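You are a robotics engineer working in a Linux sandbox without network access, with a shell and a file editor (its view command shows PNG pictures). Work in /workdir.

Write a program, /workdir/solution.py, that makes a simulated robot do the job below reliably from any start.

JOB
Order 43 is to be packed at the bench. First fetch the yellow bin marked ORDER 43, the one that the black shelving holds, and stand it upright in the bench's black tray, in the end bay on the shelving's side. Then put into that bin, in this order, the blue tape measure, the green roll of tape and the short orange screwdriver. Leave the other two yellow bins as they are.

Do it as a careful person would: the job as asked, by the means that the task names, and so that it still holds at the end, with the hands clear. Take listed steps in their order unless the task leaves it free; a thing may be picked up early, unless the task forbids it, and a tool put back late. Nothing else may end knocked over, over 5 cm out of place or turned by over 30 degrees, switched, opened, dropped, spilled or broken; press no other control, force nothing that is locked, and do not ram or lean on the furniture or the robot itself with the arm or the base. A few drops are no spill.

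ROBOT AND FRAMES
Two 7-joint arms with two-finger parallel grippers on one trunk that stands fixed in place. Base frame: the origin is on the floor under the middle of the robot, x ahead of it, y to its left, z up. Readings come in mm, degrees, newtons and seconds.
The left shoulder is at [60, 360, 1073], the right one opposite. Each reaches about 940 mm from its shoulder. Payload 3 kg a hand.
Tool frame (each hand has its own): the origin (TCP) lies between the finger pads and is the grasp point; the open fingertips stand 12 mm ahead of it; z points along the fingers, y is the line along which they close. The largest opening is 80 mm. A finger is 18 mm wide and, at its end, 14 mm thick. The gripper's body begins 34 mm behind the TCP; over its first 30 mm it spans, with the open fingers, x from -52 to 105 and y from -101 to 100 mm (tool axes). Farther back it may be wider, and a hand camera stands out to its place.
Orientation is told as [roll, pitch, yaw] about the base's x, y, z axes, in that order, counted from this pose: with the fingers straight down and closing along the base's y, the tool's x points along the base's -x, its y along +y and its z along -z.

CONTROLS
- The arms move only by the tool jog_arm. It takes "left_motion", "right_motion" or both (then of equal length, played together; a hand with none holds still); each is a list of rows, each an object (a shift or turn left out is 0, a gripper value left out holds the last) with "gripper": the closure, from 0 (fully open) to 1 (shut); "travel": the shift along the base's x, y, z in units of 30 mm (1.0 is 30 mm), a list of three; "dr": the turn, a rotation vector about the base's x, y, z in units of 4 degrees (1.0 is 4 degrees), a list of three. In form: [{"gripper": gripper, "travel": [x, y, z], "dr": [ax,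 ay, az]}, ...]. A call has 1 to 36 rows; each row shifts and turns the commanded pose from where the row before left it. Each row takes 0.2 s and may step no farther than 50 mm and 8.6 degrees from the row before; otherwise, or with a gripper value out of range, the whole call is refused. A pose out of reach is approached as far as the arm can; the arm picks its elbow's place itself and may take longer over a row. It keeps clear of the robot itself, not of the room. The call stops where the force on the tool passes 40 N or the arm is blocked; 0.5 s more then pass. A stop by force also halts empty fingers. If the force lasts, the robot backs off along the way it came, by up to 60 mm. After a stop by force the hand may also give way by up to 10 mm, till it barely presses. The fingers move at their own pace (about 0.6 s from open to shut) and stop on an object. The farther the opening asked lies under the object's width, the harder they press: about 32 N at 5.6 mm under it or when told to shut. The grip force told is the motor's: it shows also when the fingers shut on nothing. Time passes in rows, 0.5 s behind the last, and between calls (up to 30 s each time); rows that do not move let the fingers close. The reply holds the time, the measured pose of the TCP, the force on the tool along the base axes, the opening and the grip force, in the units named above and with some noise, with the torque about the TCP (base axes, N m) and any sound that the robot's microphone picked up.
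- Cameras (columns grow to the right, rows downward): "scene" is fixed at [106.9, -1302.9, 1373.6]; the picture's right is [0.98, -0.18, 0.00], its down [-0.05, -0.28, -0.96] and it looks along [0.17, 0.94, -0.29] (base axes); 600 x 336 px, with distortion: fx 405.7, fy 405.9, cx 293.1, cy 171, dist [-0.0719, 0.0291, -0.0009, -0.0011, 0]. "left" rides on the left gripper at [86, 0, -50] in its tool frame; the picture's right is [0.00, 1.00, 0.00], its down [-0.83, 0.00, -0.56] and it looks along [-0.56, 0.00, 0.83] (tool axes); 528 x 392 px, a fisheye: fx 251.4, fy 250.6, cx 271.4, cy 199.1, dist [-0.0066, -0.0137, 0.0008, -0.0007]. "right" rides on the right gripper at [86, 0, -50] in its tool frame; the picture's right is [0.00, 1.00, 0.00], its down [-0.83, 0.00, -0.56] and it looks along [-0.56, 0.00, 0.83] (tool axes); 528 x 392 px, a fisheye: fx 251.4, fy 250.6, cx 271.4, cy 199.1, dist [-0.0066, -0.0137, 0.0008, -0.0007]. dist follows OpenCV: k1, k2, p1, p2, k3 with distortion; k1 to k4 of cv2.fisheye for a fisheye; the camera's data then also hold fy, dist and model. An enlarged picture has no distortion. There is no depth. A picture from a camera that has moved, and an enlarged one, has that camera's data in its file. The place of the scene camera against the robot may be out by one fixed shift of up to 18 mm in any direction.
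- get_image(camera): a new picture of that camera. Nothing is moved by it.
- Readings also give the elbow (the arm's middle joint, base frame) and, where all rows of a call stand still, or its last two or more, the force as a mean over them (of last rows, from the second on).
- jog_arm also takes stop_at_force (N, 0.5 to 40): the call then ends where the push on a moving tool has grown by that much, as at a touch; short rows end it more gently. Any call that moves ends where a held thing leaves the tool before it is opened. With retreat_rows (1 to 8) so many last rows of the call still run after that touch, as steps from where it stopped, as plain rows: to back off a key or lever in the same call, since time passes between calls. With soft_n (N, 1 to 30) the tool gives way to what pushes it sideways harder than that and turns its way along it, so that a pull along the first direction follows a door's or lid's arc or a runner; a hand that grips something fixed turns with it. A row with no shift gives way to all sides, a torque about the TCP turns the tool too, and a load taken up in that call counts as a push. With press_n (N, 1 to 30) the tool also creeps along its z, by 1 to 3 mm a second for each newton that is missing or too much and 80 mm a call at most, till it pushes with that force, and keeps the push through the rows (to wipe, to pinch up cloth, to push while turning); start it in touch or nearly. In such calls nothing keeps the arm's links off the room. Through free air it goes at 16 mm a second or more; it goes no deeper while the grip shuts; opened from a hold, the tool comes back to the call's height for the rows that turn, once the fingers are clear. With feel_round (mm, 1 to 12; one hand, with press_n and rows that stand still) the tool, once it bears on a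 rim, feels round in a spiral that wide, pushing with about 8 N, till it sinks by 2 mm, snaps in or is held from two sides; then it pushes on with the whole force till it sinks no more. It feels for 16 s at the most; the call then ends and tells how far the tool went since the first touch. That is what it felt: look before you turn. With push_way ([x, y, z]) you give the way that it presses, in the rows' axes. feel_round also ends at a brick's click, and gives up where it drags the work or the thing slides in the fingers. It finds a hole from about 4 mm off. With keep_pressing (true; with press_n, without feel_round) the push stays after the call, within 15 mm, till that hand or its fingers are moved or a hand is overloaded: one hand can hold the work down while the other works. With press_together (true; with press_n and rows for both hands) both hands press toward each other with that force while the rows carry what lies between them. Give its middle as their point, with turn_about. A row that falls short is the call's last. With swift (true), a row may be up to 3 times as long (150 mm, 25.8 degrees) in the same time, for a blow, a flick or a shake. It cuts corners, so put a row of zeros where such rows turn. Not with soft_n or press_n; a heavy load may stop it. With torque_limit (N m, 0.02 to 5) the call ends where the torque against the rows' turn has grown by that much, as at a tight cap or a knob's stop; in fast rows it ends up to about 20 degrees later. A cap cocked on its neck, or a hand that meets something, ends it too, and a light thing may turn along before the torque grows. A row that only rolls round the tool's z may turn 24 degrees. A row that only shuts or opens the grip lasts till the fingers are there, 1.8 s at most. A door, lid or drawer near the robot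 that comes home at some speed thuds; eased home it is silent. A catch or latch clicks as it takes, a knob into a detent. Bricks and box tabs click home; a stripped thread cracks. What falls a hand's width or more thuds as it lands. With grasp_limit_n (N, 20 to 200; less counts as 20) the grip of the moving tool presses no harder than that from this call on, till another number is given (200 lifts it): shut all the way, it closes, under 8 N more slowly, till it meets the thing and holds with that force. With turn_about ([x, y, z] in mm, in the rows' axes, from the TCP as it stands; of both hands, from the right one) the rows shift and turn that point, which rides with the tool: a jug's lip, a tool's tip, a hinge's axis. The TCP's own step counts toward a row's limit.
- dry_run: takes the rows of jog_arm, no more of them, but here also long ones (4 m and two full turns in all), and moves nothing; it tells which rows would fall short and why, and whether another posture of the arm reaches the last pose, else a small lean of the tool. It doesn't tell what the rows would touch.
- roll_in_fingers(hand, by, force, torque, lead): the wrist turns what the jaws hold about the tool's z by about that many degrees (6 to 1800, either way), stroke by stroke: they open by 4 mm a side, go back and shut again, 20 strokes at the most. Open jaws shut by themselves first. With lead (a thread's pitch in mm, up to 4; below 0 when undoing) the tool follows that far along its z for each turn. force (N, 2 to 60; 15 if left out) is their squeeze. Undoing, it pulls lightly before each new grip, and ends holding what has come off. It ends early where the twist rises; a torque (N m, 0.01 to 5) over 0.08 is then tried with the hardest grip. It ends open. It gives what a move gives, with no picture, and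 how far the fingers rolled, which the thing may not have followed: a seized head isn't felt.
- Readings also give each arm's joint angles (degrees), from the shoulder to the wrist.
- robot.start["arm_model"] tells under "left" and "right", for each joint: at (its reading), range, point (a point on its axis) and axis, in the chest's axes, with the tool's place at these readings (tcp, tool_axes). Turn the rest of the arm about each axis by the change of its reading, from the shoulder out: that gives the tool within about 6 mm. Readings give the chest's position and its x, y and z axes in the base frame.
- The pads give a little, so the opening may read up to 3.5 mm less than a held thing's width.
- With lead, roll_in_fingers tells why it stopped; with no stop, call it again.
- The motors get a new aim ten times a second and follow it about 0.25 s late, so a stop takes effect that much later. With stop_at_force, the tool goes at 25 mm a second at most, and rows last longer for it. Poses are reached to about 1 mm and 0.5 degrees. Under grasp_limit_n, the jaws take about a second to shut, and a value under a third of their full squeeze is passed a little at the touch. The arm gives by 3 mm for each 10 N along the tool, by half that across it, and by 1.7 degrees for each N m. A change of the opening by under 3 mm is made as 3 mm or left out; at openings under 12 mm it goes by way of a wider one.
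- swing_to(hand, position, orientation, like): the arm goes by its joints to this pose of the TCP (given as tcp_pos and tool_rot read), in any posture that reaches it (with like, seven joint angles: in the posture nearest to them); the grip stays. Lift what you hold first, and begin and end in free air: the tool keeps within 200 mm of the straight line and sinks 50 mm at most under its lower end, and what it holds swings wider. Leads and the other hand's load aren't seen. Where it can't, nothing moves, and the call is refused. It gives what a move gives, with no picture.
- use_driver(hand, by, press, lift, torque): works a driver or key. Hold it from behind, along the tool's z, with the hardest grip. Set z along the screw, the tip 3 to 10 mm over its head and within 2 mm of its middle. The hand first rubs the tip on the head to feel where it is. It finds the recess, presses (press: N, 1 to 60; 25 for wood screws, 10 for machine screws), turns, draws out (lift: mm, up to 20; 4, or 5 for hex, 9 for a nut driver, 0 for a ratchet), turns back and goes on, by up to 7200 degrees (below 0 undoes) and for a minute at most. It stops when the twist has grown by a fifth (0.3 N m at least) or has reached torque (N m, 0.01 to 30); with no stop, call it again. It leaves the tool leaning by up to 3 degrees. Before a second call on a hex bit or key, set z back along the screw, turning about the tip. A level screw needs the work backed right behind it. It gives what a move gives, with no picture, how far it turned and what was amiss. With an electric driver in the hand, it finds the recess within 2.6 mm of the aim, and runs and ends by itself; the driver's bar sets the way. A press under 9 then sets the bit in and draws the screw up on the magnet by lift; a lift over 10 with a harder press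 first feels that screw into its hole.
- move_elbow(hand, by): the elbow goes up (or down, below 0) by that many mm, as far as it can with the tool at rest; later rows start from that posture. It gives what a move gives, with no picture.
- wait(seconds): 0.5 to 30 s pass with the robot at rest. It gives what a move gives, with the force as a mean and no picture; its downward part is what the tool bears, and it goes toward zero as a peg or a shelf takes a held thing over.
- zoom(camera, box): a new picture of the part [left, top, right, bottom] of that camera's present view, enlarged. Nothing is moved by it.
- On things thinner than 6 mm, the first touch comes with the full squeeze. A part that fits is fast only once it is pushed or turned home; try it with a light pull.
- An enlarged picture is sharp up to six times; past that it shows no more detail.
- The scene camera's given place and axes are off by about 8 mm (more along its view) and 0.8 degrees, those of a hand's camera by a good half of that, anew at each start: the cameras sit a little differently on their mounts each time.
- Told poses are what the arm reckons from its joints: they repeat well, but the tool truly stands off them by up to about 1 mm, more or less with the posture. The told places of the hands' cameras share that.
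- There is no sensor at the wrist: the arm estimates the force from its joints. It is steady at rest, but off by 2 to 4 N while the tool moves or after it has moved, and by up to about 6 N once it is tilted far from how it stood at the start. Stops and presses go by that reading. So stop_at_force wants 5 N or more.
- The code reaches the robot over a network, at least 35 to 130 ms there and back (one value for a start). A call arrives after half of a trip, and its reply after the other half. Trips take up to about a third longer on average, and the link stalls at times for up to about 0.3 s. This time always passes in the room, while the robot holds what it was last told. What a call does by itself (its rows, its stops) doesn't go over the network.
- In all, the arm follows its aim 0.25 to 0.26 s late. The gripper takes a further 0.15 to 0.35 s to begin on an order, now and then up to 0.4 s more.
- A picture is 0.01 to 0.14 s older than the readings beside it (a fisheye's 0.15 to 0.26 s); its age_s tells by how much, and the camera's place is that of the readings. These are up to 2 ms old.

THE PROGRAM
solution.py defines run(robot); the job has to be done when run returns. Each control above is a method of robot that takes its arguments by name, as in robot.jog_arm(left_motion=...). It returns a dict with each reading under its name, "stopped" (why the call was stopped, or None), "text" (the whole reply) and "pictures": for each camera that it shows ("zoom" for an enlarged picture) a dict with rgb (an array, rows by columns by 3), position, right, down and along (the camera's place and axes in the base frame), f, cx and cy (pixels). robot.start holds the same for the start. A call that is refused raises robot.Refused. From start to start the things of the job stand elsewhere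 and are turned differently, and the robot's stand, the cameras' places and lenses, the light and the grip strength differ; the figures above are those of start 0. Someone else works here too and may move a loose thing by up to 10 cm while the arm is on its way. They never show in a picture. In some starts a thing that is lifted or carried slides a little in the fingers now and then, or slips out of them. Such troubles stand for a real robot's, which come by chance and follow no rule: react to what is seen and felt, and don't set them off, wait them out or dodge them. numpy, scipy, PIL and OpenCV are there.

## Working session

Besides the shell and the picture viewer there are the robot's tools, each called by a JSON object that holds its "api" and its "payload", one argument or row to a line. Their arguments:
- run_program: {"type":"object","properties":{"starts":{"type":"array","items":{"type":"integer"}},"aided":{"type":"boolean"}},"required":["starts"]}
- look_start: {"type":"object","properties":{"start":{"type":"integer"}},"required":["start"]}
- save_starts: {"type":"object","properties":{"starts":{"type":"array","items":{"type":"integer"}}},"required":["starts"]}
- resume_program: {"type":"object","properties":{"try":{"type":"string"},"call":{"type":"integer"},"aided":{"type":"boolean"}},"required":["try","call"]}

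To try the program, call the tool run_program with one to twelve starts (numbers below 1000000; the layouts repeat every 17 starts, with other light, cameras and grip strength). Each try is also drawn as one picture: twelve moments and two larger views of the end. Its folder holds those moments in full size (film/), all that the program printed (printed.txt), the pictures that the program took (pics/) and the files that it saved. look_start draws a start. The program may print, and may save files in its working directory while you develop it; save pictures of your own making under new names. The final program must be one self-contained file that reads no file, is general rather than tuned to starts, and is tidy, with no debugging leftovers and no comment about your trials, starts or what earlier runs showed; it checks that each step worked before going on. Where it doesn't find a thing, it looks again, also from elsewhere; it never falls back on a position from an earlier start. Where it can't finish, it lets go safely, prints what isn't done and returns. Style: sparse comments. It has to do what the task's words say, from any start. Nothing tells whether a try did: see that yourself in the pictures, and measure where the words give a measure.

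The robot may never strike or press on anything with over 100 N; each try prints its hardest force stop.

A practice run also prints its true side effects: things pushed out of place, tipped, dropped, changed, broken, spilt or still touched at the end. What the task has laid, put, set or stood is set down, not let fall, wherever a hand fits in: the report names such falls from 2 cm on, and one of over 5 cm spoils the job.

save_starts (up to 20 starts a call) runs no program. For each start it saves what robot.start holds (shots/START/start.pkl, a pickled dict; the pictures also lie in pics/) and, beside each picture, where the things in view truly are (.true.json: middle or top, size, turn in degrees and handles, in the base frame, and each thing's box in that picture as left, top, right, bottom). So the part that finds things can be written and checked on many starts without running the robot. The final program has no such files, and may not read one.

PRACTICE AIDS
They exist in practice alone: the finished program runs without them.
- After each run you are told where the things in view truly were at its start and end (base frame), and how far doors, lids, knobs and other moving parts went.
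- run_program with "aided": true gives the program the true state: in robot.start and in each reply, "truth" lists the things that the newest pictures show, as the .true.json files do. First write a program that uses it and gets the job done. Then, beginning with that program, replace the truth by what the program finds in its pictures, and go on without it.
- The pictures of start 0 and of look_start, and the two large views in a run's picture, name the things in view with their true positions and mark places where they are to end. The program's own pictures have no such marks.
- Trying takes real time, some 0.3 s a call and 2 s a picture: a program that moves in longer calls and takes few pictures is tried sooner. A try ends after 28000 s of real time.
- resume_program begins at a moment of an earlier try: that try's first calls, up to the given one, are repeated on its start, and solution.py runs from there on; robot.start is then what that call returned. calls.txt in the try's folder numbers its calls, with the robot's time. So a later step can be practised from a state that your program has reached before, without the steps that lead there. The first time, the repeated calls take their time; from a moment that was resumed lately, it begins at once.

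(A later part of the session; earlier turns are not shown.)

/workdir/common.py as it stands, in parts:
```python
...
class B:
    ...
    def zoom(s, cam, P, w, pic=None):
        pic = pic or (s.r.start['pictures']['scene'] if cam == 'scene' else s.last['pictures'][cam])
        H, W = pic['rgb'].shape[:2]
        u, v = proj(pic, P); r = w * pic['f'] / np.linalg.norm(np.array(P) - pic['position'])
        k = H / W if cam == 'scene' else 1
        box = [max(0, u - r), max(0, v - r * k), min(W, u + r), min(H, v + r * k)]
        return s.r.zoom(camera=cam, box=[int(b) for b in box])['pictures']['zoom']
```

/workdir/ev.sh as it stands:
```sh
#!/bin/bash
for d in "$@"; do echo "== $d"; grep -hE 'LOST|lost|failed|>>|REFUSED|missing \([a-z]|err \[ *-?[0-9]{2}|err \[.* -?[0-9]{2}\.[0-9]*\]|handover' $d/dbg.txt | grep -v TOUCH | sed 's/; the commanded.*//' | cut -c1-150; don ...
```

{"api": "run_program", "payload": {
  "starts": [229,222,213,215,220,241,242,243,244,245,246,247],
  "aided": true
}}

```text
start 229: the program ran to its end; ended at 363 s after 201 calls; force stops 0; side effects: none; picture: runs/025_start229/film.png
truly, at the start (base frame, mm): parts bin middle [120.0, -833.0, 1061.0], turned -179.0 degrees; right tray bay top [433.0, -306.0, 814.0], turned -90.0 degrees; tape measure middle [801.0, -51.0, 859.0], turned -85.0 degrees; yellow bin top [120.0, -819.0, 1002.0], turned -179.0 degrees; insulating tape middle [667.0, 98.0, 835.0], turned 62.0 degrees; stubby screwdriver middle [870.0, 24.0, 842.0], turned -116.0 degrees
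truly, at the end (base frame, mm): parts bin middle [435.0, -305.0, 877.0], turned 90.0 degrees; right tray bay top [433.0, -306.0, 814.0], turned -90.0 degrees; tape measure middle [360.0, -326.0, 851.0], turned 90.0 degrees; yellow bin top [448.0, -305.0, 818.0], turned 90.0 degrees; insulating tape middle [444.0, -330.0, 827.0], turned -4.0 degrees; stubby screwdriver middle [446.0, -314.0, 853.0], turned 88.0 degrees
truly, parts that move: tare key slides from 0 (shut) to 2 (open) mm: -0 at the start, -0 to -0 on the way, -0 at the end; clamp lever turns from 0 (shut) to 75 (open) degrees: 0 at the start, 0 to 0 on the way, 0 at the end; tablet holder slides from 0 (shut) to 60 (open) mm: -0 at the start, -0 to -0 on the way, -0 at the end
Order 43 is packed.

start 222: the program ran to its end; ended at 283 s after 160 calls; force stops 0; side effects: none; picture: runs/025_start222/film.png
truly, at the start (base frame, mm): parts bin middle [170.0, -783.0, 1061.0], turned -179.0 degrees; right tray bay top [483.0, -256.0, 814.0], turned -90.0 degrees; tape measure middle [906.0, -148.0, 859.0], turned 177.0 degrees; yellow bin top [170.0, -769.0, 1002.0], turned -179.0 degrees; insulating tape middle [816.0, -205.0, 835.0], turned 103.0 degrees; stubby screwdriver middle [730.0, -87.0, 842.0], turned -109.0 degrees
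truly, at the end (base frame, mm): parts bin middle [482.0, -254.0, 877.0], turned 90.0 degrees; right tray bay top [483.0, -256.0, 814.0], turned -90.0 degrees; tape measure middle [407.0, -272.0, 851.0], turned 90.0 degrees; yellow bin top [496.0, -254.0, 818.0], turned 90.0 degrees; insulating tape middle [490.0, -282.0, 827.0], turned -126.0 degrees; stubby screwdriver middle [490.0, -260.0, 853.0], turned 91.0 degrees
truly, parts that move: clamp lever turns from 0 (shut) to 75 (open) degrees: 0 at the start, 0 to 0 on the way, 0 at the end; tablet holder slides from 0 (shut) to 60 (open) mm: -0 at the start, -0 to -0 on the way, -0 at the end
Order 43 is packed.

start 213: the program ran to its end; ended at 344 s after 203 calls; force stops 0; side effects: none; picture: runs/025_start213/film.png
truly, at the start (base frame, mm): parts bin middle [120.0, -833.0, 1061.0], turned -179.0 degrees; right tray bay top [433.0, -306.0, 814.0], turned -90.0 degrees; tape measure middle [843.0, -157.0, 859.0], turned 104.0 degrees; insulating tape middle [690.0, -61.0, 835.0], turned -9.0 degrees; stubby screwdriver middle [882.0, 35.0, 842.0], turned -110.0 degrees
truly, at the end (base frame, mm): parts bin middle [433.0, -305.0, 877.0], turned 90.0 degrees; right tray bay top [433.0, -306.0, 814.0], turned -90.0 degrees; tape measure middle [359.0, -325.0, 851.0], turned 90.0 degrees; yellow bin top [447.0, -305.0, 818.0], turned 90.0 degrees; insulating tape middle [442.0, -331.0, 827.0], turned -45.0 degrees; stubby screwdriver middle [442.0, -311.0, 854.0], turned 91.0 degrees
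truly, parts that move: tare key slides from 0 (shut) to 2 (open) mm: -0 at the start, -0 to -0 on the way, -0 at the end; clamp lever turns from 0 (shut) to 75 (open) degrees: 0 at the start, 0 to 0 on the way, 0 at the end; tablet holder slides from 0 (shut) to 60 (open) mm: -0 at the start, -0 to -0 on the way, -0 at the end
Order 43 is packed.

start 215: the program ran to its end; ended at 299 s after 172 calls; force stops 0; side effects: none; picture: runs/025_start215/film.png
truly, at the start (base frame, mm): parts bin middle [120.0, -833.0, 1061.0], turned -179.0 degrees; right tray bay top [433.0, -306.0, 814.0], turned -90.0 degrees; tape measure middle [728.0, -198.0, 859.0], turned -177.0 degrees; yellow bin top [120.0, -819.0, 1002.0], turned -179.0 degrees; insulating tape middle [692.0, 29.0, 835.0], turned 5.0 degrees; stubby screwdriver middle [861.0, 45.0, 842.0], turned 141.0 degrees
truly, at the end (base frame, mm): parts bin middle [433.0, -307.0, 877.0], turned 90.0 degrees; right tray bay top [433.0, -306.0, 814.0], turned -90.0 degrees; tape measure middle [358.0, -327.0, 851.0], turned -90.0 degrees; yellow bin top [446.0, -307.0, 818.0], turned 90.0 degrees; insulating tape middle [441.0, -333.0, 827.0], turned -45.0 degrees; stubby screwdriver middle [441.0, -319.0, 851.0], turned 93.0 degrees
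truly, parts that move: tare key slides from 0 (shut) to 2 (open) mm: -0 at the start, -0 to -0 on the way, -0 at the end; clamp lever turns from 0 (shut) to 75 (open) degrees: 0 at the start, 0 to 0 on the way, 0 at the end; tablet holder slides from 0 (shut) to 60 (open) mm: -0 at the start, -0 to -0 on the way, -0 at the end
Order 43 is packed.

start 220: the program ran to its end; ended at 498 s after 311 calls; force stops 0; side effects: stubby screwdriver on the floor; picture: runs/025_start220/film.png
truly, at the start (base frame, mm): parts bin middle [170.0, -783.0, 1061.0], turned -179.0 degrees; right tray bay top [483.0, -256.0, 814.0], turned -90.0 degrees; tape measure middle [687.0, -150.0, 859.0], turned 103.0 degrees; insulating tape middle [882.0, 179.0, 835.0], turned 3.0 degrees; stubby screwdriver middle [681.0, -3.0, 842.0], turned 98.0 degrees
truly, at the end (base frame, mm): parts bin middle [482.0, -255.0, 877.0], turned 90.0 degrees; right tray bay top [483.0, -256.0, 814.0], turned -90.0 degrees; tape measure middle [408.0, -276.0, 851.0], turned -89.0 degrees; yellow bin top [495.0, -255.0, 818.0], turned 90.0 degrees; insulating tape middle [490.0, -278.0, 827.0], turned -126.0 degrees
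truly, parts that move: clamp lever turns from 0 (shut) to 75 (open) degrees: 0 at the start, 0 to 0 on the way, 0 at the end; tablet holder slides from 0 (shut) to 60 (open) mm: -0 at the start, -0 to -0 on the way, -0 at the end
Trouble: the screwdriver was not found.
Trouble: the screwdriver was not found.
Trouble: the screwdriver was not found.
Not in place: screwdriver.

start 241: the program ran to its end; ended at 343 s after 190 calls; force stops 0; side effects: none; picture: runs/025_start241/film.png
truly, at the start (base frame, mm): parts bin middle [120.0, -833.0, 1061.0], turned -179.0 degrees; right tray bay top [433.0, -306.0, 814.0], turned -90.0 degrees; tape measure middle [812.0, 28.0, 859.0], turned 2.0 degrees; yellow bin top [120.0, -819.0, 1002.0], turned -179.0 degrees; insulating tape middle [803.0, -66.0, 835.0], turned 115.0 degrees; stubby screwdriver middle [864.0, 145.0, 842.0], turned -135.0 degrees
truly, at the end (base frame, mm): parts bin middle [433.0, -303.0, 877.0], turned 90.0 degrees; right tray bay top [433.0, -306.0, 814.0], turned -90.0 degrees; tape measure middle [358.0, -323.0, 851.0], turned -90.0 degrees; yellow bin top [446.0, -303.0, 818.0], turned 90.0 degrees; insulating tape middle [441.0, -327.0, 827.0], turned 59.0 degrees; stubby screwdriver middle [440.0, -313.0, 850.0], turned 94.0 degrees
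truly, parts that move: tare key slides from 0 (shut) to 2 (open) mm: -0 at the start, -0 to -0 on the way, -0 at the end; clamp lever turns from 0 (shut) to 75 (open) degrees: 0 at the start, 0 to 0 on the way, 0 at the end; tablet holder slides from 0 (shut) to 60 (open) mm: -0 at the start, -0 to -0 on the way, -0 at the end
Order 43 is packed.

start 242: the program ran to its end; ended at 316 s after 175 calls; force stops 0; side effects: none; picture: runs/025_start242/film.png
truly, at the start (base frame, mm): parts bin middle [120.0, -833.0, 1061.0], turned -179.0 degrees; right tray bay top [433.0, -306.0, 814.0], turned -90.0 degrees; tape measure middle [643.0, -29.0, 859.0], turned 28.0 degrees; yellow bin top [120.0, -819.0, 1002.0], turned -179.0 degrees; insulating tape middle [877.0, -63.0, 835.0], turned -63.0 degrees; stubby screwdriver middle [831.0, 67.0, 842.0], turned 41.0 degrees
truly, at the end (base frame, mm): parts bin middle [433.0, -305.0, 877.0], turned 90.0 degrees; right tray bay top [433.0, -306.0, 814.0], turned -90.0 degrees; tape measure middle [359.0, -327.0, 851.0], turned 91.0 degrees; yellow bin top [447.0, -305.0, 818.0], turned 90.0 degrees; insulating tape middle [443.0, -330.0, 827.0], turned -157.0 degrees; stubby screwdriver middle [444.0, -314.0, 853.0], turned 91.0 degrees
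truly, parts that move: tare key slides from 0 (shut) to 2 (open) mm: -0 at the start, -0 to -0 on the way, -0 at the end; clamp lever turns from 0 (shut) to 75 (open) degrees: 0 at the start, 0 to 0 on the way, 0 at the end; tablet holder slides from 0 (shut) to 60 (open) mm: -0 at the start, -0 to -0 on the way, -0 at the end; remote power key slides from 0 (shut) to 2 (open) mm: -0 at the start, -0 to -0 on the way, -0 at the end; down key slides from 0 (shut) to 2 (open) mm: -0 at the start, -0 to -0 on the way, -0 at the end
Order 43 is packed.

start 243: the program ran to its end; ended at 322 s after 179 calls; force stops 0; side effects: none; picture: runs/025_start243/film.png
truly, at the start (base frame, mm): parts bin middle [120.0, -833.0, 1061.0], turned -179.0 degrees; right tray bay top [433.0, -306.0, 814.0], turned -90.0 degrees; tape measure middle [889.0, -129.0, 859.0], turned -168.0 degrees; insulating tape middle [905.0, 129.0, 835.0], turned 24.0 degrees; stubby screwdriver middle [810.0, -50.0, 842.0], turned 81.0 degrees
truly, at the end (base frame, mm): parts bin middle [433.0, -303.0, 877.0], turned 90.0 degrees; right tray bay top [433.0, -306.0, 814.0], turned -90.0 degrees; tape measure middle [357.0, -324.0, 851.0], turned 90.0 degrees; yellow bin top [446.0, -303.0, 818.0], turned 90.0 degrees; insulating tape middle [441.0, -326.0, 827.0], turned -159.0 degrees; stubby screwdriver middle [441.0, -312.0, 849.0], turned 91.0 degrees
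truly, parts that move: tare key slides from 0 (shut) to 2 (open) mm: -0 at the start, -0 to -0 on the way, -0 at the end; clamp lever turns from 0 (shut) to 75 (open) degrees: 0 at the start, 0 to 0 on the way, 0 at the end; tablet holder slides from 0 (shut) to 60 (open) mm: -0 at the start, -0 to -0 on the way, -0 at the end
Order 43 is packed.

start 244: the program ran to its end; ended at 109 s after 68 calls; force stops 0; side effects: yellow bin was dropped, not set down; picture: runs/025_start244/film.png
truly, at the start (base frame, mm): parts bin middle [120.0, -833.0, 1061.0], turned -179.0 degrees; right tray bay top [433.0, -306.0, 814.0], turned -90.0 degrees; tape measure middle [650.0, -190.0, 859.0], turned -160.0 degrees; yellow bin top [120.0, -819.0, 1002.0], turned -179.0 degrees; insulating tape middle [832.0, -19.0, 835.0], turned 136.0 degrees; stubby screwdriver middle [647.0, -47.0, 842.0], turned -127.0 degrees
truly, at the end (base frame, mm): parts bin middle [640.0, -297.0, 903.0], turned 91.0 degrees; right tray bay top [433.0, -306.0, 814.0], turned -90.0 degrees; tape measure middle [650.0, -190.0, 859.0], turned -160.0 degrees; yellow bin top [654.0, -297.0, 844.0], turned 91.0 degrees; insulating tape middle [832.0, -19.0, 835.0], turned 136.0 degrees; stubby screwdriver middle [647.0, -47.0, 842.0], turned -127.0 degrees; tare key middle [272.0, 550.0, 869.0], slid to -0.0 (shut 0.0, open 2.0)
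truly, parts that move: tare key slides from 0 (shut) to 2 (open) mm: -0 at the start, -0 to -0 on the way, -0 at the end; clamp lever turns from 0 (shut) to 75 (open) degrees: 0 at the start, 0 to 0 on the way, 0 at the end; tablet holder slides from 0 (shut) to 60 (open) mm: -0 at the start, -0 to -0 on the way, -0 at the end
Trouble: the bin stands where the hand cannot take it.
Trouble: the bin stands where the hand cannot take it.
Trouble: the bin stands where the hand cannot take it.
Not in place: bin, tape measure, roll of tape, screwdriver.

start 245: the program ran to its end; ended at 466 s after 261 calls; force stops 0; side effects: none; picture: runs/025_start245/film.png
truly, at the start (base frame, mm): parts bin middle [170.0, -783.0, 1061.0], turned -179.0 degrees; right tray bay top [483.0, -256.0, 814.0], turned -90.0 degrees; tape measure middle [681.0, -127.0, 861.0], turned 40.0 degrees; yellow bin top [170.0, -769.0, 1002.0], turned -179.0 degrees; insulating tape middle [725.0, 10.0, 835.0], turned 47.0 degrees; stubby screwdriver middle [911.0, -83.0, 842.0], turned -16.0 degrees
truly, at the end (base frame, mm): parts bin middle [483.0, -256.0, 877.0], turned 90.0 degrees; right tray bay top [483.0, -256.0, 814.0], turned -90.0 degrees; tape measure middle [407.0, -276.0, 851.0], turned 90.0 degrees; yellow bin top [496.0, -256.0, 818.0], turned 90.0 degrees; insulating tape middle [491.0, -280.0, 827.0], turned 94.0 degrees; stubby screwdriver middle [490.0, -269.0, 842.0], turned 90.0 degrees
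truly, parts that move: clamp lever turns from 0 (shut) to 75 (open) degrees: 0 at the start, 0 to 0 on the way, 0 at the end; tablet holder slides from 0 (shut) to 60 (open) mm: -0 at the start, -0 to -0 on the way, -0 at the end
Order 43 is packed.

start 246: the program ran to its end; ended at 275 s after 155 calls; force stops 0; side effects: none; picture: runs/025_start246/film.png
truly, at the start (base frame, mm): parts bin middle [120.0, -833.0, 1061.0], turned -179.0 degrees; right tray bay top [433.0, -306.0, 814.0], turned -90.0 degrees; tape measure middle [801.0, -51.0, 859.0], turned -85.0 degrees; yellow bin top [120.0, -819.0, 1002.0], turned -179.0 degrees; insulating tape middle [667.0, 98.0, 835.0], turned 62.0 degrees; stubby screwdriver middle [870.0, 24.0, 842.0], turned -116.0 degrees
truly, at the end (base frame, mm): parts bin middle [434.0, -306.0, 877.0], turned 90.0 degrees; right tray bay top [433.0, -306.0, 814.0], turned -90.0 degrees; tape measure middle [361.0, -330.0, 851.0], turned 91.0 degrees; yellow bin top [448.0, -306.0, 818.0], turned 90.0 degrees; insulating tape middle [444.0, -332.0, 827.0], turned -7.0 degrees; stubby screwdriver middle [445.0, -315.0, 854.0], turned 91.0 degrees; tare key middle [273.0, 550.0, 869.0], slid to -0.0 (shut 0.0, open 2.0)
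truly, parts that move: tare key slides from 0 (shut) to 2 (open) mm: -0 at the start, -0 to -0 on the way, -0 at the end; clamp lever turns from 0 (shut) to 75 (open) degrees: 0 at the start, 0 to 0 on the way, 0 at the end; tablet holder slides from 0 (shut) to 60 (open) mm: -0 at the start, -0 to -0 on the way, -0 at the end
Order 43 is packed.

start 247: the program ran to its end; ended at 372 s after 213 calls; force stops 0; side effects: none; picture: runs/025_start247/film.png
truly, at the start (base frame, mm): parts bin middle [120.0, -833.0, 1061.0], turned -179.0 degrees; right tray bay top [433.0, -306.0, 814.0], turned -90.0 degrees; tape measure middle [843.0, -157.0, 859.0], turned 104.0 degrees; insulating tape middle [690.0, -61.0, 835.0], turned -9.0 degrees; stubby screwdriver middle [882.0, 35.0, 842.0], turned -110.0 degrees
truly, at the end (base frame, mm): parts bin middle [434.0, -305.0, 877.0], turned 90.0 degrees; right tray bay top [433.0, -306.0, 814.0], turned -90.0 degrees; tape measure middle [360.0, -325.0, 851.0], turned 90.0 degrees; yellow bin top [448.0, -305.0, 818.0], turned 90.0 degrees; insulating tape middle [443.0, -332.0, 827.0], turned 24.0 degrees; stubby screwdriver middle [443.0, -313.0, 854.0], turned 89.0 degrees
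truly, parts that move: tare key slides from 0 (shut) to 2 (open) mm: -0 at the start, -0 to -0 on the way, -0 at the end; clamp lever turns from 0 (shut) to 75 (open) degrees: 0 at the start, 0 to 0 on the way, 0 at the end; tablet holder slides from 0 (shut) to 60 (open) mm: -0 at the start, -0 to -0 on the way, -0 at the end
Order 43 is packed.
```

```bash
cd /workdir; cat runs/025_start244/dbg.txt | cut -c1-200; echo; grep -n -A14 -B8 'handover' runs/025_start220/dbg.txt | tail -50 | cut -c1-190; ./ev.sh runs/025_start2{29,22,13,15,41,42,43,45,46,47}; sed -n 18,40p runs/025_start244/calls.txt | cut -c1-220
```

```text
[12s c6] pair [416.8 -42.9 814. ] 0.57 0.97
[27s c18] mount right [-4.6  2.2 -1.2  0.1 -0.2 -0. ] 0.98
[27s c18] bay [ 431.5 -305.1    0. ] (([ 418.1 -132.8  814. ] 1.25) ([417.9  33.7 814. ] 0.96))
[35s c23] seen bin [ 119.4 -833.1  998. ] -89.1 rest 0 fit 0.96 err [-0.6 -0.1] -0.1 tilt 0
[43s c28] seen bin [ 120.7 -833.1  998. ] -88.8 rest 0 fit 0.97 err [ 0.7 -0.1] 0.2 tilt 0
[45s c31] seen bin [ 120.8 -833.5  998. ] -88.9 rest 0 fit 0.97 err [ 0.8 -0.5] 0.1 tilt 0
[53s c34] bin grip 2.90 36.20
[62s c38] bin lost 17.40
[71s c44] seen bin [  568.8 -1342.4   998. ] -57.5 rest 0 fit 0.00 err [  -71.2 -1045.4] 121.5 tilt 0
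[76s c48] seen bin [  -62.1 -1416.2   998. ] -141.2 rest 0 fit 0.00 err [ -702.1 -1119.2] 37.8 tilt 0
[85s c54] seen bin [  369.3 -1351.8   998. ] -65.9 rest 0 fit 0.00 err [ -270.7 -1054.8] 113.1 tilt 0
[92s c59] seen bin [ 660.6 -282.9  814. ] -179.7 rest 0 fit 0.89 err [20.6 14.1] -0.7 tilt 0
[99s c63] seen bin [ 660.7 -282.3  814. ] -179.6 rest 0 fit 0.89 err [20.7 14.7] -0.6 tilt 0
[106s c67] seen bin [ 659.9 -282.8  814. ] -179.8 rest 0 fit 0.90 err [19.9 14.2] -0.8 tilt 0
[109s c68] cpu 10.02

45-[204s c120] pick roll of tape left False cost 0.75 [880.7 177.1 845.3] [-156.7   20.     0. ] [  14.3   51.1    2.2   66.1  -19.    48.5 -130.3]
46-[211s c123] grip 60.00 40.90
47:[211s c123] handover [833.8  54.7 845.3] [-156.7   20.     0. ]
48-[219s c128] >> jog_arm stopped in row 10 (left hand): TOUCH; 
49-[222s c128] lowered left above goal [ 0.6 -0.1  5.6] expected 4
50-[225s c130] pick roll of tape right True cost 5.96 [833.   54.4 845.3] [-146.7   25.     0. ] [  34.7   52.7  -10.3   68.1   16.5   35.5 -194.5]
51-[240s c139] seen roll of tape [837.9  53.7 826. ] 81.2 rest 0 fit 0.82 err [ 0.9 -1.3] 0.0 tilt 0
52-[240s c139] pick roll of tape right True cost 8.21 [837.1  53.1 845.3] [-138.8   30.     0. ] [  23.9   50.5    4.1   73.9   10.    27.  -203. ]
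53-[243s c142] seen roll of tape [837.8  53.9 826. ] 35.2 rest 0 fit 0.82 err [ 0.8 -1.1] 0.0 tilt 0
54-[243s c142] pick roll of tape right True cost 10.07 [837.   53.3 845.3] [-144.8   30.     0. ] [  28.5   50.1   -1.3   74.9   10.8   25.6 -195.7]
55-[252s c145] grip 61.20 40.80
56-[255s c146] gate [275.  100.  903.1] [ 21.2  47.4  -0.7  71.7 -19.4  69.3 -61.3]
57-[264s c149] above [ 17.9  -9.4   0.9 139.5 -22.1  58.4 -57.9]
58-[265s c151] seen bin [ 482.3 -255.8  814. ] -179.9 rest 0 fit 0.91 err [ 0.3 -0.8] 0.1 tilt 0
59-[265s c151] drop [[-9. 26. 36.]] [90.1 20.   0. ] -8.94
60-[274s c155] >> jog_arm stopped in row 7 (right hand): TOUCH; 
61-[276s c155] lowered right above goal [-0.6  0.4  3.1] expected -8.94
62-[286s c162] seen bin [ 481.9 -255.4  814. ] -179.7 rest 0 fit 0.92 err [-0.1 -0.4] 0.3 tilt 0
63-[286s c162] in bin roll of tape 1 0.21
64-[286s c162] pick screwdriver right False cost 15.88 [686.5 -29.3 845. ] [-42.8  30.    0. ] [14.3 52.5  5.8 60.5 21.6 82.9 55.6]
65-[292s c166] seen screwdriver [682.6  -3.6 826. ] 96.7 rest 0 fit 0.85 err [ 1.6 -0.6] -1.3 tilt 0
66-[292s c166] pick screwdriver right False cost 13.93 [685.6 -29.4 845. ] [-43.3  30.    0. ] [14.2 51.9  5.8 61.6 21.8 82.3 55.7]
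67-[295s c169] seen screwdriver [682.8  -3.9 826. ] 96.5 rest 0 fit 0.85 err [ 1.8 -0.9] -1.5 tilt 0
68-[295s c169] pick screwdriver right False cost 14.27 [685.7 -29.7 845. ] [-43.5  30.    0. ] [14.2 51.8  5.7 61.8 21.9 82.1 55.8]
69-[302s c172] grip 49.50 41.50
70:[302s c172] handover [742.9 -89.4 845. ] [-73.5  30.    0. ]
71-[304s c174] >> swing_to stopped (right hand): the held thing left the tool; the commanded pose is now the measured one
72-[305s c174] LOST [ 751.8 -126.2  921.6]
73-[311s c178] seen screwdriver [787.4 -24.1 826. ] 109.7 rest 0 fit 0.80 err [1.4 0.9] -0.3 tilt 154
74-[311s c178] pick screwdriver right False cost 3.11 [796.2 -48.6 845. ] [-80.3  10.    0. ] [18.8 57.4  1.8 50.3  8.9 70.8 97.2]
75-[316s c182] seen screwdriver [788.4 -24.5 826. ] 108.3 rest 0 fit 0.88 err [2.4 0.5] -1.7 tilt 154
76-[316s c182] pick screwdriver right False cost 0.80 [796.5 -49.2 845. ] [-81.7  10.    0. ] [18.8 56.9  1.6 51.2  9.  70.1 98.5]
77-[320s c185] seen screwdriver [788.7 -24.7 826. ] 108.5 rest 0 fit 0.87 err [2.7 0.3] -1.5 tilt 154
78-[320s c185] pick screwdriver right False cost 0.99 [796.9 -49.4 845. ] [-81.5  10.    0. ] [18.8 57.2  1.7 50.8  9.  70.3 98.3]
79-[327s c188] grip 37.00 41.10
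80:[327s c188] handover [761.4 -50.2 845. ] [-71.5  10.    0. ]
81-[327s c189] >> jog_arm stopped in row 7 (right hand): the held thing left the tool; the commanded pose is now the measured one
82-[329s c189] LOST [797.1 -51.5 885.7]
83-[337s c195] seen screwdriver [802.1 -25.3 826. ] 82.4 rest 0 fit 0.85 err [ 2.1 -0.3] -2.6 tilt 154
84-[337s c195] pick screwdriver right True cost 3.10 [798.6 -51.  845. ] [82.4 -5.   0. ] [ 21.8  56.8  -1.1  51.2   5.6  69.7 -63. ]
85-[342s c199] seen screwdriver [801.9 -25.5 826. ] 82.6 rest 0 fit 0.88 err [ 1.9 -0.5] -2.4 tilt 154
86-[342s c199] pick screwdriver right True cost 0.82 [798.6 -51.3 845. ] [82.6 -5.   0. ] [ 21.8  56.7  -1.1  51.2   5.6  69.8 -63.3]
87-[345s c202] seen screwdriver [801.9 -26.1 826. ] 82.4 rest 0 fit 0.88 err [ 1.9 -1.1] -2.6 tilt 154
88-[345s c202] pick screwdriver right True cost 0.97 [798.5 -51.9 845. ] [82.4 -5.   0. ] [ 21.8  56.6  -1.1  51.5   5.7  69.6 -63.1]
89-[352s c205] grip 34.80 40.80
90-[355s c206] gate [275.  100.  920.5] [ 20.3  45.3  -0.2  72.6 -17.5  69.2 -62.8]
91-[356s c208] >> jog_arm heard: thud | stopped in row 6 (right hand): the held thing left the tool; the commanded pose is now the measured one
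92-[358s c208] above [ 15.6  24.   -0.3  93.1 -18.1  68.4 -67.5]
93-[358s c208] LOST [ 705.  -235.4 1019.1]
94-[358s c209] >> jog_arm heard: thud
== runs/025_start229
[221s c119] handover [784.3   5.2 845. ] [-116.4   40.     0. ]
[289s c158] handover [755.2  26.9 845. ] [-114.3   20.     0. ]
[292s c161] >> jog_arm stopped in row 5 (left hand): the held thing left the tool
[294s c161] LOST [754.8  26.9 879.6]
== runs/025_start222
[110s c63] handover [792.3  55.7 871. ] [-92.8  40.    0. ]
== runs/025_start213
[109s c63] handover [ 783.1 -115.5  871. ] [104.  20.   0.]
[272s c161] handover [792.4  28.7 849. ] [109.  50.  -8.]
== runs/025_start215
[230s c133] handover [801.6 -53.7 845. ] [140.4  30.    0. ]
== runs/025_start241
[236s c132] handover [801.2  23.  845. ] [-135.9   30.     0. ]
[274s c153] handover [759.4  64.6 845. ] [-130.6   10.     0. ]
== runs/025_start242
[239s c134] handover [763.9  67.8 845. ] [-139.1   10.     0. ]
== runs/025_start243
[190s c108] handover [782.4  86.1 845.3] [121.2  30.    0. ]
== runs/025_start245
[112s c64] >> swing_to stopped (right hand): the held thing left the tool
[114s c64] LOST [ 757.1 -157.8  927.5]
[140s c80] >> jog_arm stopped in row 7 (right hand): the held thing left the tool
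[142s c80] LOST [ 762.7 -134.1  910.8]
[231s c131] >> swing_to stopped (right hand): the held thing left the tool
[232s c131] LOST [702.2 -50.3 884.1]
[257s c147] >> jog_arm stopped in row 6 (right hand): the held thing left the tool
[259s c147] LOST [702.8 -56.4 874.8]
[333s c187] handover [812.7 -44.4 845. ] [-117.6   30.     0. ]
[375s c210] >> swing_to stopped (right hand): the held thing left the tool
[377s c210] LOST [ 756.8 -157.1  920.7]
[401s c225] handover [760.5 -91.4 845. ] [-70.6  10.    0. ]
== runs/025_start246
[212s c119] handover [785.3 -35.4 845. ] [-125.9   50.     0. ]
== runs/025_start247
[114s c63] handover [ 784.  -117.3  871. ] [103.8  20.    0. ]
[191s c108] >> swing_to stopped (right hand): the held thing left the tool
[193s c108] LOST [ 709.2 -207.9  904.7]
[299s c172] handover [793.5  26.9 849. ] [108.6  50.   -8. ]
18 26.6 s get_image
19 29.9 s swing_to
20 31.9 s swing_to
21 33.8 s swing_to
22 34.9 s wait
23 34.9 s get_image
24 38.2 s swing_to
25 40.0 s swing_to
26 41.9 s swing_to
27 42.9 s wait
28 43.0 s get_image
29 44.4 s jog_arm
30 45.4 s wait
31 45.5 s get_image
32 47.5 s jog_arm
33 50.6 s jog_arm
34 52.9 s jog_arm
35 54.9 s jog_arm
36 57.9 s swing_to
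37 60.0 s swing_to
38 62.0 s swing_to
39 64.7 s jog_arm
40 67.1 s swing_to
```

View /workdir/runs/025_start244/film.png

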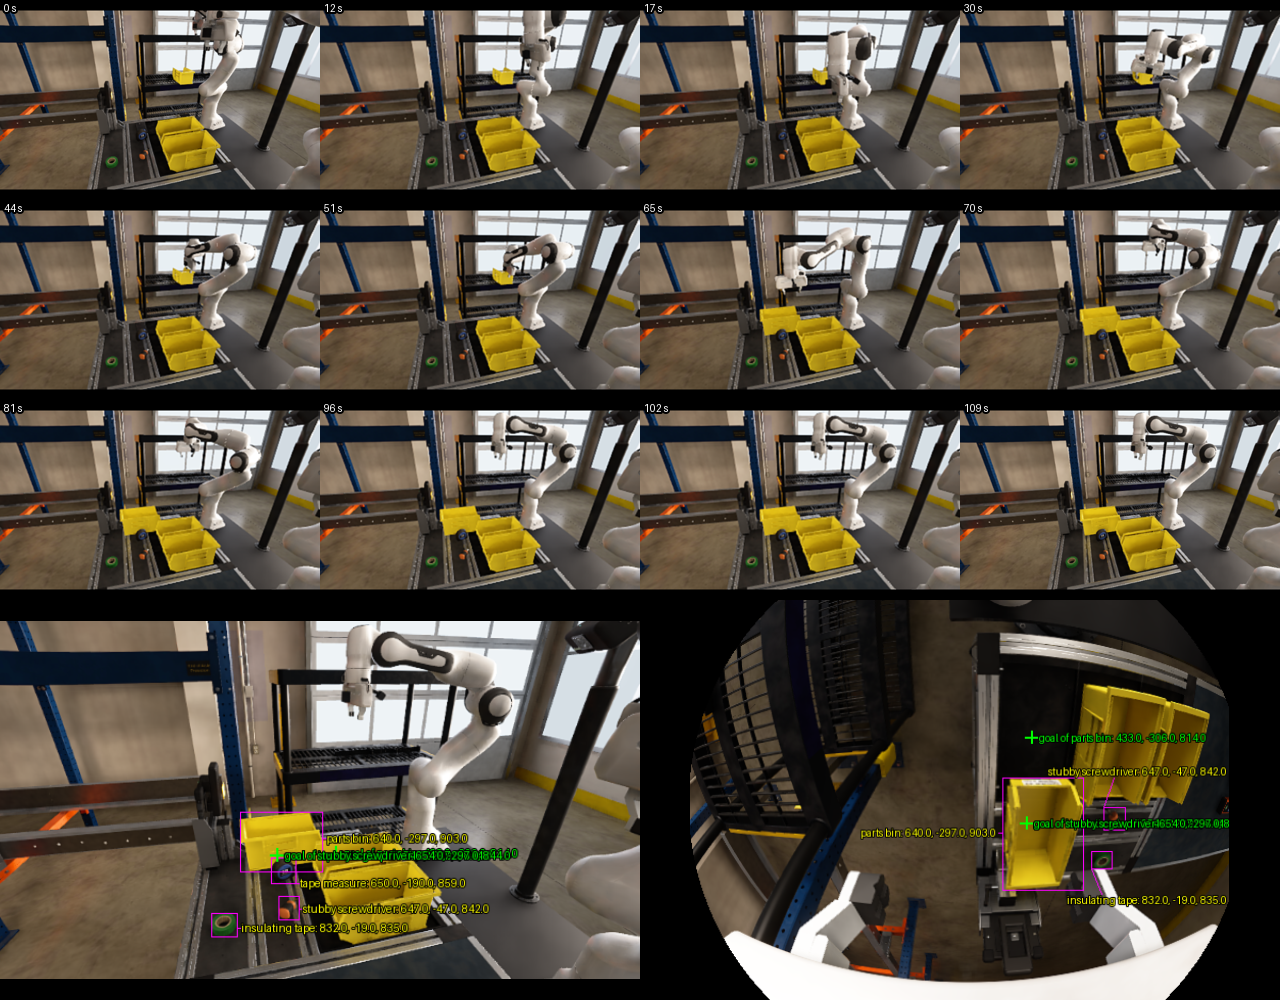

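```bash
cd /workdir; cat > solution.py <<'EOF'
import numpy as np
def run(robot):
    r = robot.wait(seconds=.5)
    print({k: r[k] for k in r if k.startswith('right_')})
    for cam in ('right', 'scene'):
        r = robot.get_image(camera=cam)
        print([t for t in r['truth'] if 'bin' in t['name']])
    robot.zoom(camera='scene', box=[180, 60, 420, 260])
EOF
grep -h -B1 -A3 'lowered right' runs/02[2345]*/dbg.txt | grep 'expected 10' | awk '{print $(NF-2)}' | tr '\n' ' '
```

```text
16.5] 14.9] 10.4] 10.6] 9.3] ] 9.4] 9.6] ] 17.3] 9.7] 9.1] 9.2] 9.1] ] 8.3] 9.7] 9.4] 10.2] 7.9] 9.9] 9.8] 9.5] 9.8] ] ] 9.4] 9.7] 9.7] 9.9] 9.7] 8.9] 16.8] 40.1] 9.5] 9.3] 9.2] 8.4] ] ] 10.1] 8.8] 9.9] 9.7] 8.5] 9.1] 8.8] 8.8] 10.4] 9.3] 9.4] 9.5] 10.9] 9.5] 10.1] 10.1] ] 9.6] 9.5] 
```

{"api": "resume_program", "payload": {
  "try": "025_start244",
  "call": 38,
  "aided": true
}}

```text
start 244: the program ran to its end; ended at 63 s after 4 calls; force stops 0; side effects: yellow bin was dropped, not set down; picture: runs/026_start244/film.png
truly, at the start (base frame, mm): parts bin middle [120.0, -833.0, 1061.0], turned -179.0 degrees; right tray bay top [433.0, -306.0, 814.0], turned -90.0 degrees; tape measure middle [650.0, -190.0, 859.0], turned -160.0 degrees; yellow bin top [120.0, -819.0, 1002.0], turned -179.0 degrees; insulating tape middle [832.0, -19.0, 835.0], turned 136.0 degrees; stubby screwdriver middle [647.0, -47.0, 842.0], turned -127.0 degrees
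truly, at the end (base frame, mm): parts bin middle [608.0, -302.0, 905.0], turned 88.0 degrees; right tray bay top [433.0, -306.0, 814.0], turned -90.0 degrees; tape measure middle [650.0, -190.0, 859.0], turned -160.0 degrees; yellow bin top [629.0, -302.0, 847.0], turned 88.0 degrees; insulating tape middle [832.0, -19.0, 835.0], turned 136.0 degrees; stubby screwdriver middle [647.0, -47.0, 842.0], turned -127.0 degrees; parts bin middle [419.0, -134.0, 877.0], turned -89.0 degrees; rugged tablet middle [864.0, -348.0, 1021.0], turned -90.0 degrees; clamp lever middle [830.0, -408.0, 930.0], turned to 0.0 degrees (shut 0.0, open 75.0); tablet holder middle [874.0, -348.0, 912.0], slid to -0.0 (shut 0.0, open 60.0); parts bin middle [420.0, 33.0, 877.0], turned -90.0 degrees; tare key middle [272.0, 550.0, 869.0], slid to -0.0 (shut 0.0, open 2.0)
truly, parts that move: tare key slides from 0 (shut) to 2 (open) mm: -0 at the start, -0 to -0 on the way, -0 at the end; clamp lever turns from 0 (shut) to 75 (open) degrees: 0 at the start, 0 to 0 on the way, 0 at the end; tablet holder slides from 0 (shut) to 60 (open) mm: -0 at the start, -0 to -0 on the way, -0 at the end
{'right_tcp_pos': [552.5, -305.7, 1104.5], 'right_tool_rot': [-2.1, 0.2, -90.1], 'right_wrist_force': [-0.8, 0.0, -0.5], 'right_mean force': [-0.58, -0.46, 0.0], 'right_moment': [-0.04, 0.23, 0.07], 'right_grip_width': 0.0, 'right_grasp_force': 27.5, 'right_joint angles': [4.9, -9.2, 1.2, 123.5, 0.6, 67.7, 95.9], 'right_elbow': [90.9, -356.0, 1397.8]}
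[{'name': 'parts bin', 'centre': [624.0, -302.0, 910.0], 'size': [142.0, 269.0, 127.0], 'yaw': 88.0, 'tilt': 6, 'foot_top_z': [832.0, 987.0]}, {'name': 'yellow bin', 'top': [631.0, -302.0, 849.0], 'size': [117.0, 210.0], 'yaw': 88.0}, {'name': 'parts bin', 'centre': [419.0, -134.0, 877.0], 'size': [142.0, 269.0, 127.0], 'yaw': -89.0, 'tilt': 0, 'foot_top_z': [814.0, 941.0]}, {'name': 'parts bin', 'centre': [420.0, 33.0, 877.0], 'size': [142.0, 269.0, 127.0], 'yaw': -90.0, 'tilt': 0, 'foot_top_z': [814.0, 941.0]}]
[{'name': 'parts bin', 'centre': [616.0, -302.0, 904.0], 'size': [142.0, 269.0, 127.0], 'yaw': 88.0, 'tilt': 0, 'foot_top_z': [839.0, 968.0]}, {'name': 'yellow bin', 'top': [630.0, -302.0, 844.0], 'size': [117.0, 210.0], 'yaw': 88.0}, {'name': 'parts bin', 'centre': [419.0, -134.0, 877.0], 'size': [142.0, 269.0, 127.0], 'yaw': -89.0, 'tilt': 0, 'foot_top_z': [814.0, 941.0]}, {'name': 'parts bin', 'centre': [420.0, 33.0, 877.0], 'size': [142.0, 269.0, 127.0], 'yaw': -90.0, 'tilt': 0, 'foot_top_z': [814.0, 941.0]}]
```

{"api": "resume_program", "payload": {
  "try": "025_start244",
  "call": 37,
  "aided": true
}}

```text
start 244: the program ran to its end; ended at 61 s after 4 calls; force stops 0; side effects: yellow bin is still touched; picture: runs/027_start244/film.png
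truly, at the start (base frame, mm): parts bin middle [120.0, -833.0, 1061.0], turned -179.0 degrees; right tray bay top [433.0, -306.0, 814.0], turned -90.0 degrees; tape measure middle [650.0, -190.0, 859.0], turned -160.0 degrees; yellow bin top [120.0, -819.0, 1002.0], turned -179.0 degrees; insulating tape middle [832.0, -19.0, 835.0], turned 136.0 degrees; stubby screwdriver middle [647.0, -47.0, 842.0], turned -127.0 degrees
truly, at the end (base frame, mm): parts bin middle [307.0, -503.0, 1071.0], turned 120.0 degrees; right tray bay top [433.0, -306.0, 814.0], turned -90.0 degrees; tape measure middle [650.0, -190.0, 859.0], turned -160.0 degrees; yellow bin top [323.0, -497.0, 1012.0], turned 120.0 degrees; insulating tape middle [832.0, -19.0, 835.0], turned 136.0 degrees; stubby screwdriver middle [647.0, -47.0, 842.0], turned -127.0 degrees; parts bin middle [419.0, -134.0, 877.0], turned -89.0 degrees; tare key middle [272.0, 550.0, 869.0], slid to -0.0 (shut 0.0, open 2.0)
truly, parts that move: tare key slides from 0 (shut) to 2 (open) mm: -0 at the start, -0 to -0 on the way, -0 at the end
{'right_tcp_pos': [407.8, -441.1, 1114.9], 'right_tool_rot': [1.3, -2.5, -59.8], 'right_wrist_force': [-0.8, -1.4, -1.1], 'right_mean force': [-1.0, -1.83, -1.85], 'right_moment': [0.18, -0.1, 0.26], 'right_grip_width': 2.9, 'right_grasp_force': 35.5, 'right_joint angles': [-18.4, -38.1, 4.9, 148.1, 2.4, 67.2, 44.4], 'right_elbow': [-61.1, -312.0, 1371.8]}
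[{'name': 'parts bin', 'centre': [307.0, -503.0, 1071.0], 'size': [142.0, 269.0, 127.0], 'yaw': 120.0, 'tilt': 5, 'foot_top_z': [996.0, 1146.0]}, {'name': 'yellow bin', 'top': [323.0, -496.0, 1012.0], 'size': [117.0, 210.0], 'yaw': 120.0}, {'name': 'parts bin', 'centre': [419.0, -134.0, 877.0], 'size': [142.0, 269.0, 127.0], 'yaw': -89.0, 'tilt': 0, 'foot_top_z': [814.0, 941.0]}]
[{'name': 'parts bin', 'centre': [307.0, -503.0, 1071.0], 'size': [142.0, 269.0, 127.0], 'yaw': 120.0, 'tilt': 5, 'foot_top_z': [996.0, 1146.0]}, {'name': 'yellow bin', 'top': [323.0, -496.0, 1012.0], 'size': [117.0, 210.0], 'yaw': 120.0}, {'name': 'parts bin', 'centre': [419.0, -134.0, 877.0], 'size': [142.0, 269.0, 127.0], 'yaw': -89.0, 'tilt': 0, 'foot_top_z': [814.0, 941.0]}]
```

{"api": "resume_program", "payload": {
  "try": "025_start244",
  "call": 36,
  "aided": true
}}

```text
start 244: the program ran to its end; ended at 59 s after 4 calls; force stops 0; side effects: yellow bin is still touched; picture: runs/028_start244/film.png
truly, at the start (base frame, mm): parts bin middle [120.0, -833.0, 1061.0], turned -179.0 degrees; right tray bay top [433.0, -306.0, 814.0], turned -90.0 degrees; tape measure middle [650.0, -190.0, 859.0], turned -160.0 degrees; yellow bin top [120.0, -819.0, 1002.0], turned -179.0 degrees; insulating tape middle [832.0, -19.0, 835.0], turned 136.0 degrees; stubby screwdriver middle [647.0, -47.0, 842.0], turned -127.0 degrees
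truly, at the end (base frame, mm): parts bin middle [208.0, -685.0, 1093.0], turned 151.0 degrees; right tray bay top [433.0, -306.0, 814.0], turned -90.0 degrees; tape measure middle [650.0, -190.0, 859.0], turned -160.0 degrees; yellow bin top [220.0, -678.0, 1034.0], turned 151.0 degrees; insulating tape middle [832.0, -19.0, 835.0], turned 136.0 degrees; stubby screwdriver middle [647.0, -47.0, 842.0], turned -127.0 degrees; tare key middle [272.0, 550.0, 869.0], slid to -0.0 (shut 0.0, open 2.0)
truly, parts that move: tare key slides from 0 (shut) to 2 (open) mm: -0 at the start, -0 to -0 on the way, -0 at the end
{'right_tcp_pos': [263.5, -576.5, 1126.1], 'right_tool_rot': [-4.0, -6.6, -28.9], 'right_wrist_force': [-0.3, -0.9, -2.6], 'right_mean force': [-0.34, -0.94, -2.64], 'right_moment': [0.29, 0.18, 0.24], 'right_grip_width': 2.9, 'right_grasp_force': 36.6, 'right_joint angles': [-47.8, -54.6, 1.8, 157.2, -0.4, 69.9, -17.5], 'right_elbow': [-79.1, -202.9, 1323.0]}
[{'name': 'parts bin', 'centre': [208.0, -685.0, 1093.0], 'size': [142.0, 269.0, 127.0], 'yaw': 151.0, 'tilt': 7, 'foot_top_z': [1018.0, 1168.0]}, {'name': 'yellow bin', 'top': [220.0, -678.0, 1034.0], 'size': [117.0, 210.0], 'yaw': 151.0}]
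[{'name': 'parts bin', 'centre': [208.0, -685.0, 1093.0], 'size': [142.0, 269.0, 127.0], 'yaw': 151.0, 'tilt': 7, 'foot_top_z': [1018.0, 1168.0]}, {'name': 'yellow bin', 'top': [220.0, -678.0, 1034.0], 'size': [117.0, 210.0], 'yaw': 151.0}]
```

{"api": "resume_program", "payload": {
  "try": "025_start244",
  "call": 35,
  "aided": true
}}

```text
start 244: the program ran to its end; ended at 56 s after 4 calls; force stops 0; side effects: yellow bin is still touched; picture: runs/029_start244/film.png
truly, at the start (base frame, mm): parts bin middle [120.0, -833.0, 1061.0], turned -179.0 degrees; right tray bay top [433.0, -306.0, 814.0], turned -90.0 degrees; tape measure middle [650.0, -190.0, 859.0], turned -160.0 degrees; yellow bin top [120.0, -819.0, 1002.0], turned -179.0 degrees; insulating tape middle [832.0, -19.0, 835.0], turned 136.0 degrees; stubby screwdriver middle [647.0, -47.0, 842.0], turned -127.0 degrees
truly, at the end (base frame, mm): parts bin middle [121.0, -838.0, 1121.0], turned -179.0 degrees; right tray bay top [433.0, -306.0, 814.0], turned -90.0 degrees; tape measure middle [650.0, -190.0, 859.0], turned -160.0 degrees; insulating tape middle [832.0, -19.0, 835.0], turned 136.0 degrees; stubby screwdriver middle [647.0, -47.0, 842.0], turned -127.0 degrees; tare key middle [272.0, 550.0, 869.0], slid to -0.0 (shut 0.0, open 2.0)
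truly, parts that move: tare key slides from 0 (shut) to 2 (open) mm: -0 at the start, -0 to -0 on the way, -0 at the end
{'right_tcp_pos': [118.4, -712.7, 1136.2], 'right_tool_rot': [-12.4, 0.0, 0.9], 'right_wrist_force': [-1.2, -1.0, -2.9], 'right_mean force': [-1.11, -1.01, -2.97], 'right_moment': [0.23, -0.03, 0.1], 'right_grip_width': 2.9, 'right_grasp_force': 36.0, 'right_joint angles': [-79.4, -44.7, -0.2, 152.0, -2.5, 60.4, -79.5], 'right_elbow': [29.9, -198.9, 1356.0]}
[{'name': 'parts bin', 'centre': [121.0, -838.0, 1121.0], 'size': [142.0, 269.0, 127.0], 'yaw': -179.0, 'tilt': 10, 'foot_top_z': [1036.0, 1207.0]}]
[{'name': 'parts bin', 'centre': [120.0, -838.0, 1121.0], 'size': [142.0, 269.0, 127.0], 'yaw': -179.0, 'tilt': 10, 'foot_top_z': [1036.0, 1207.0]}]
```

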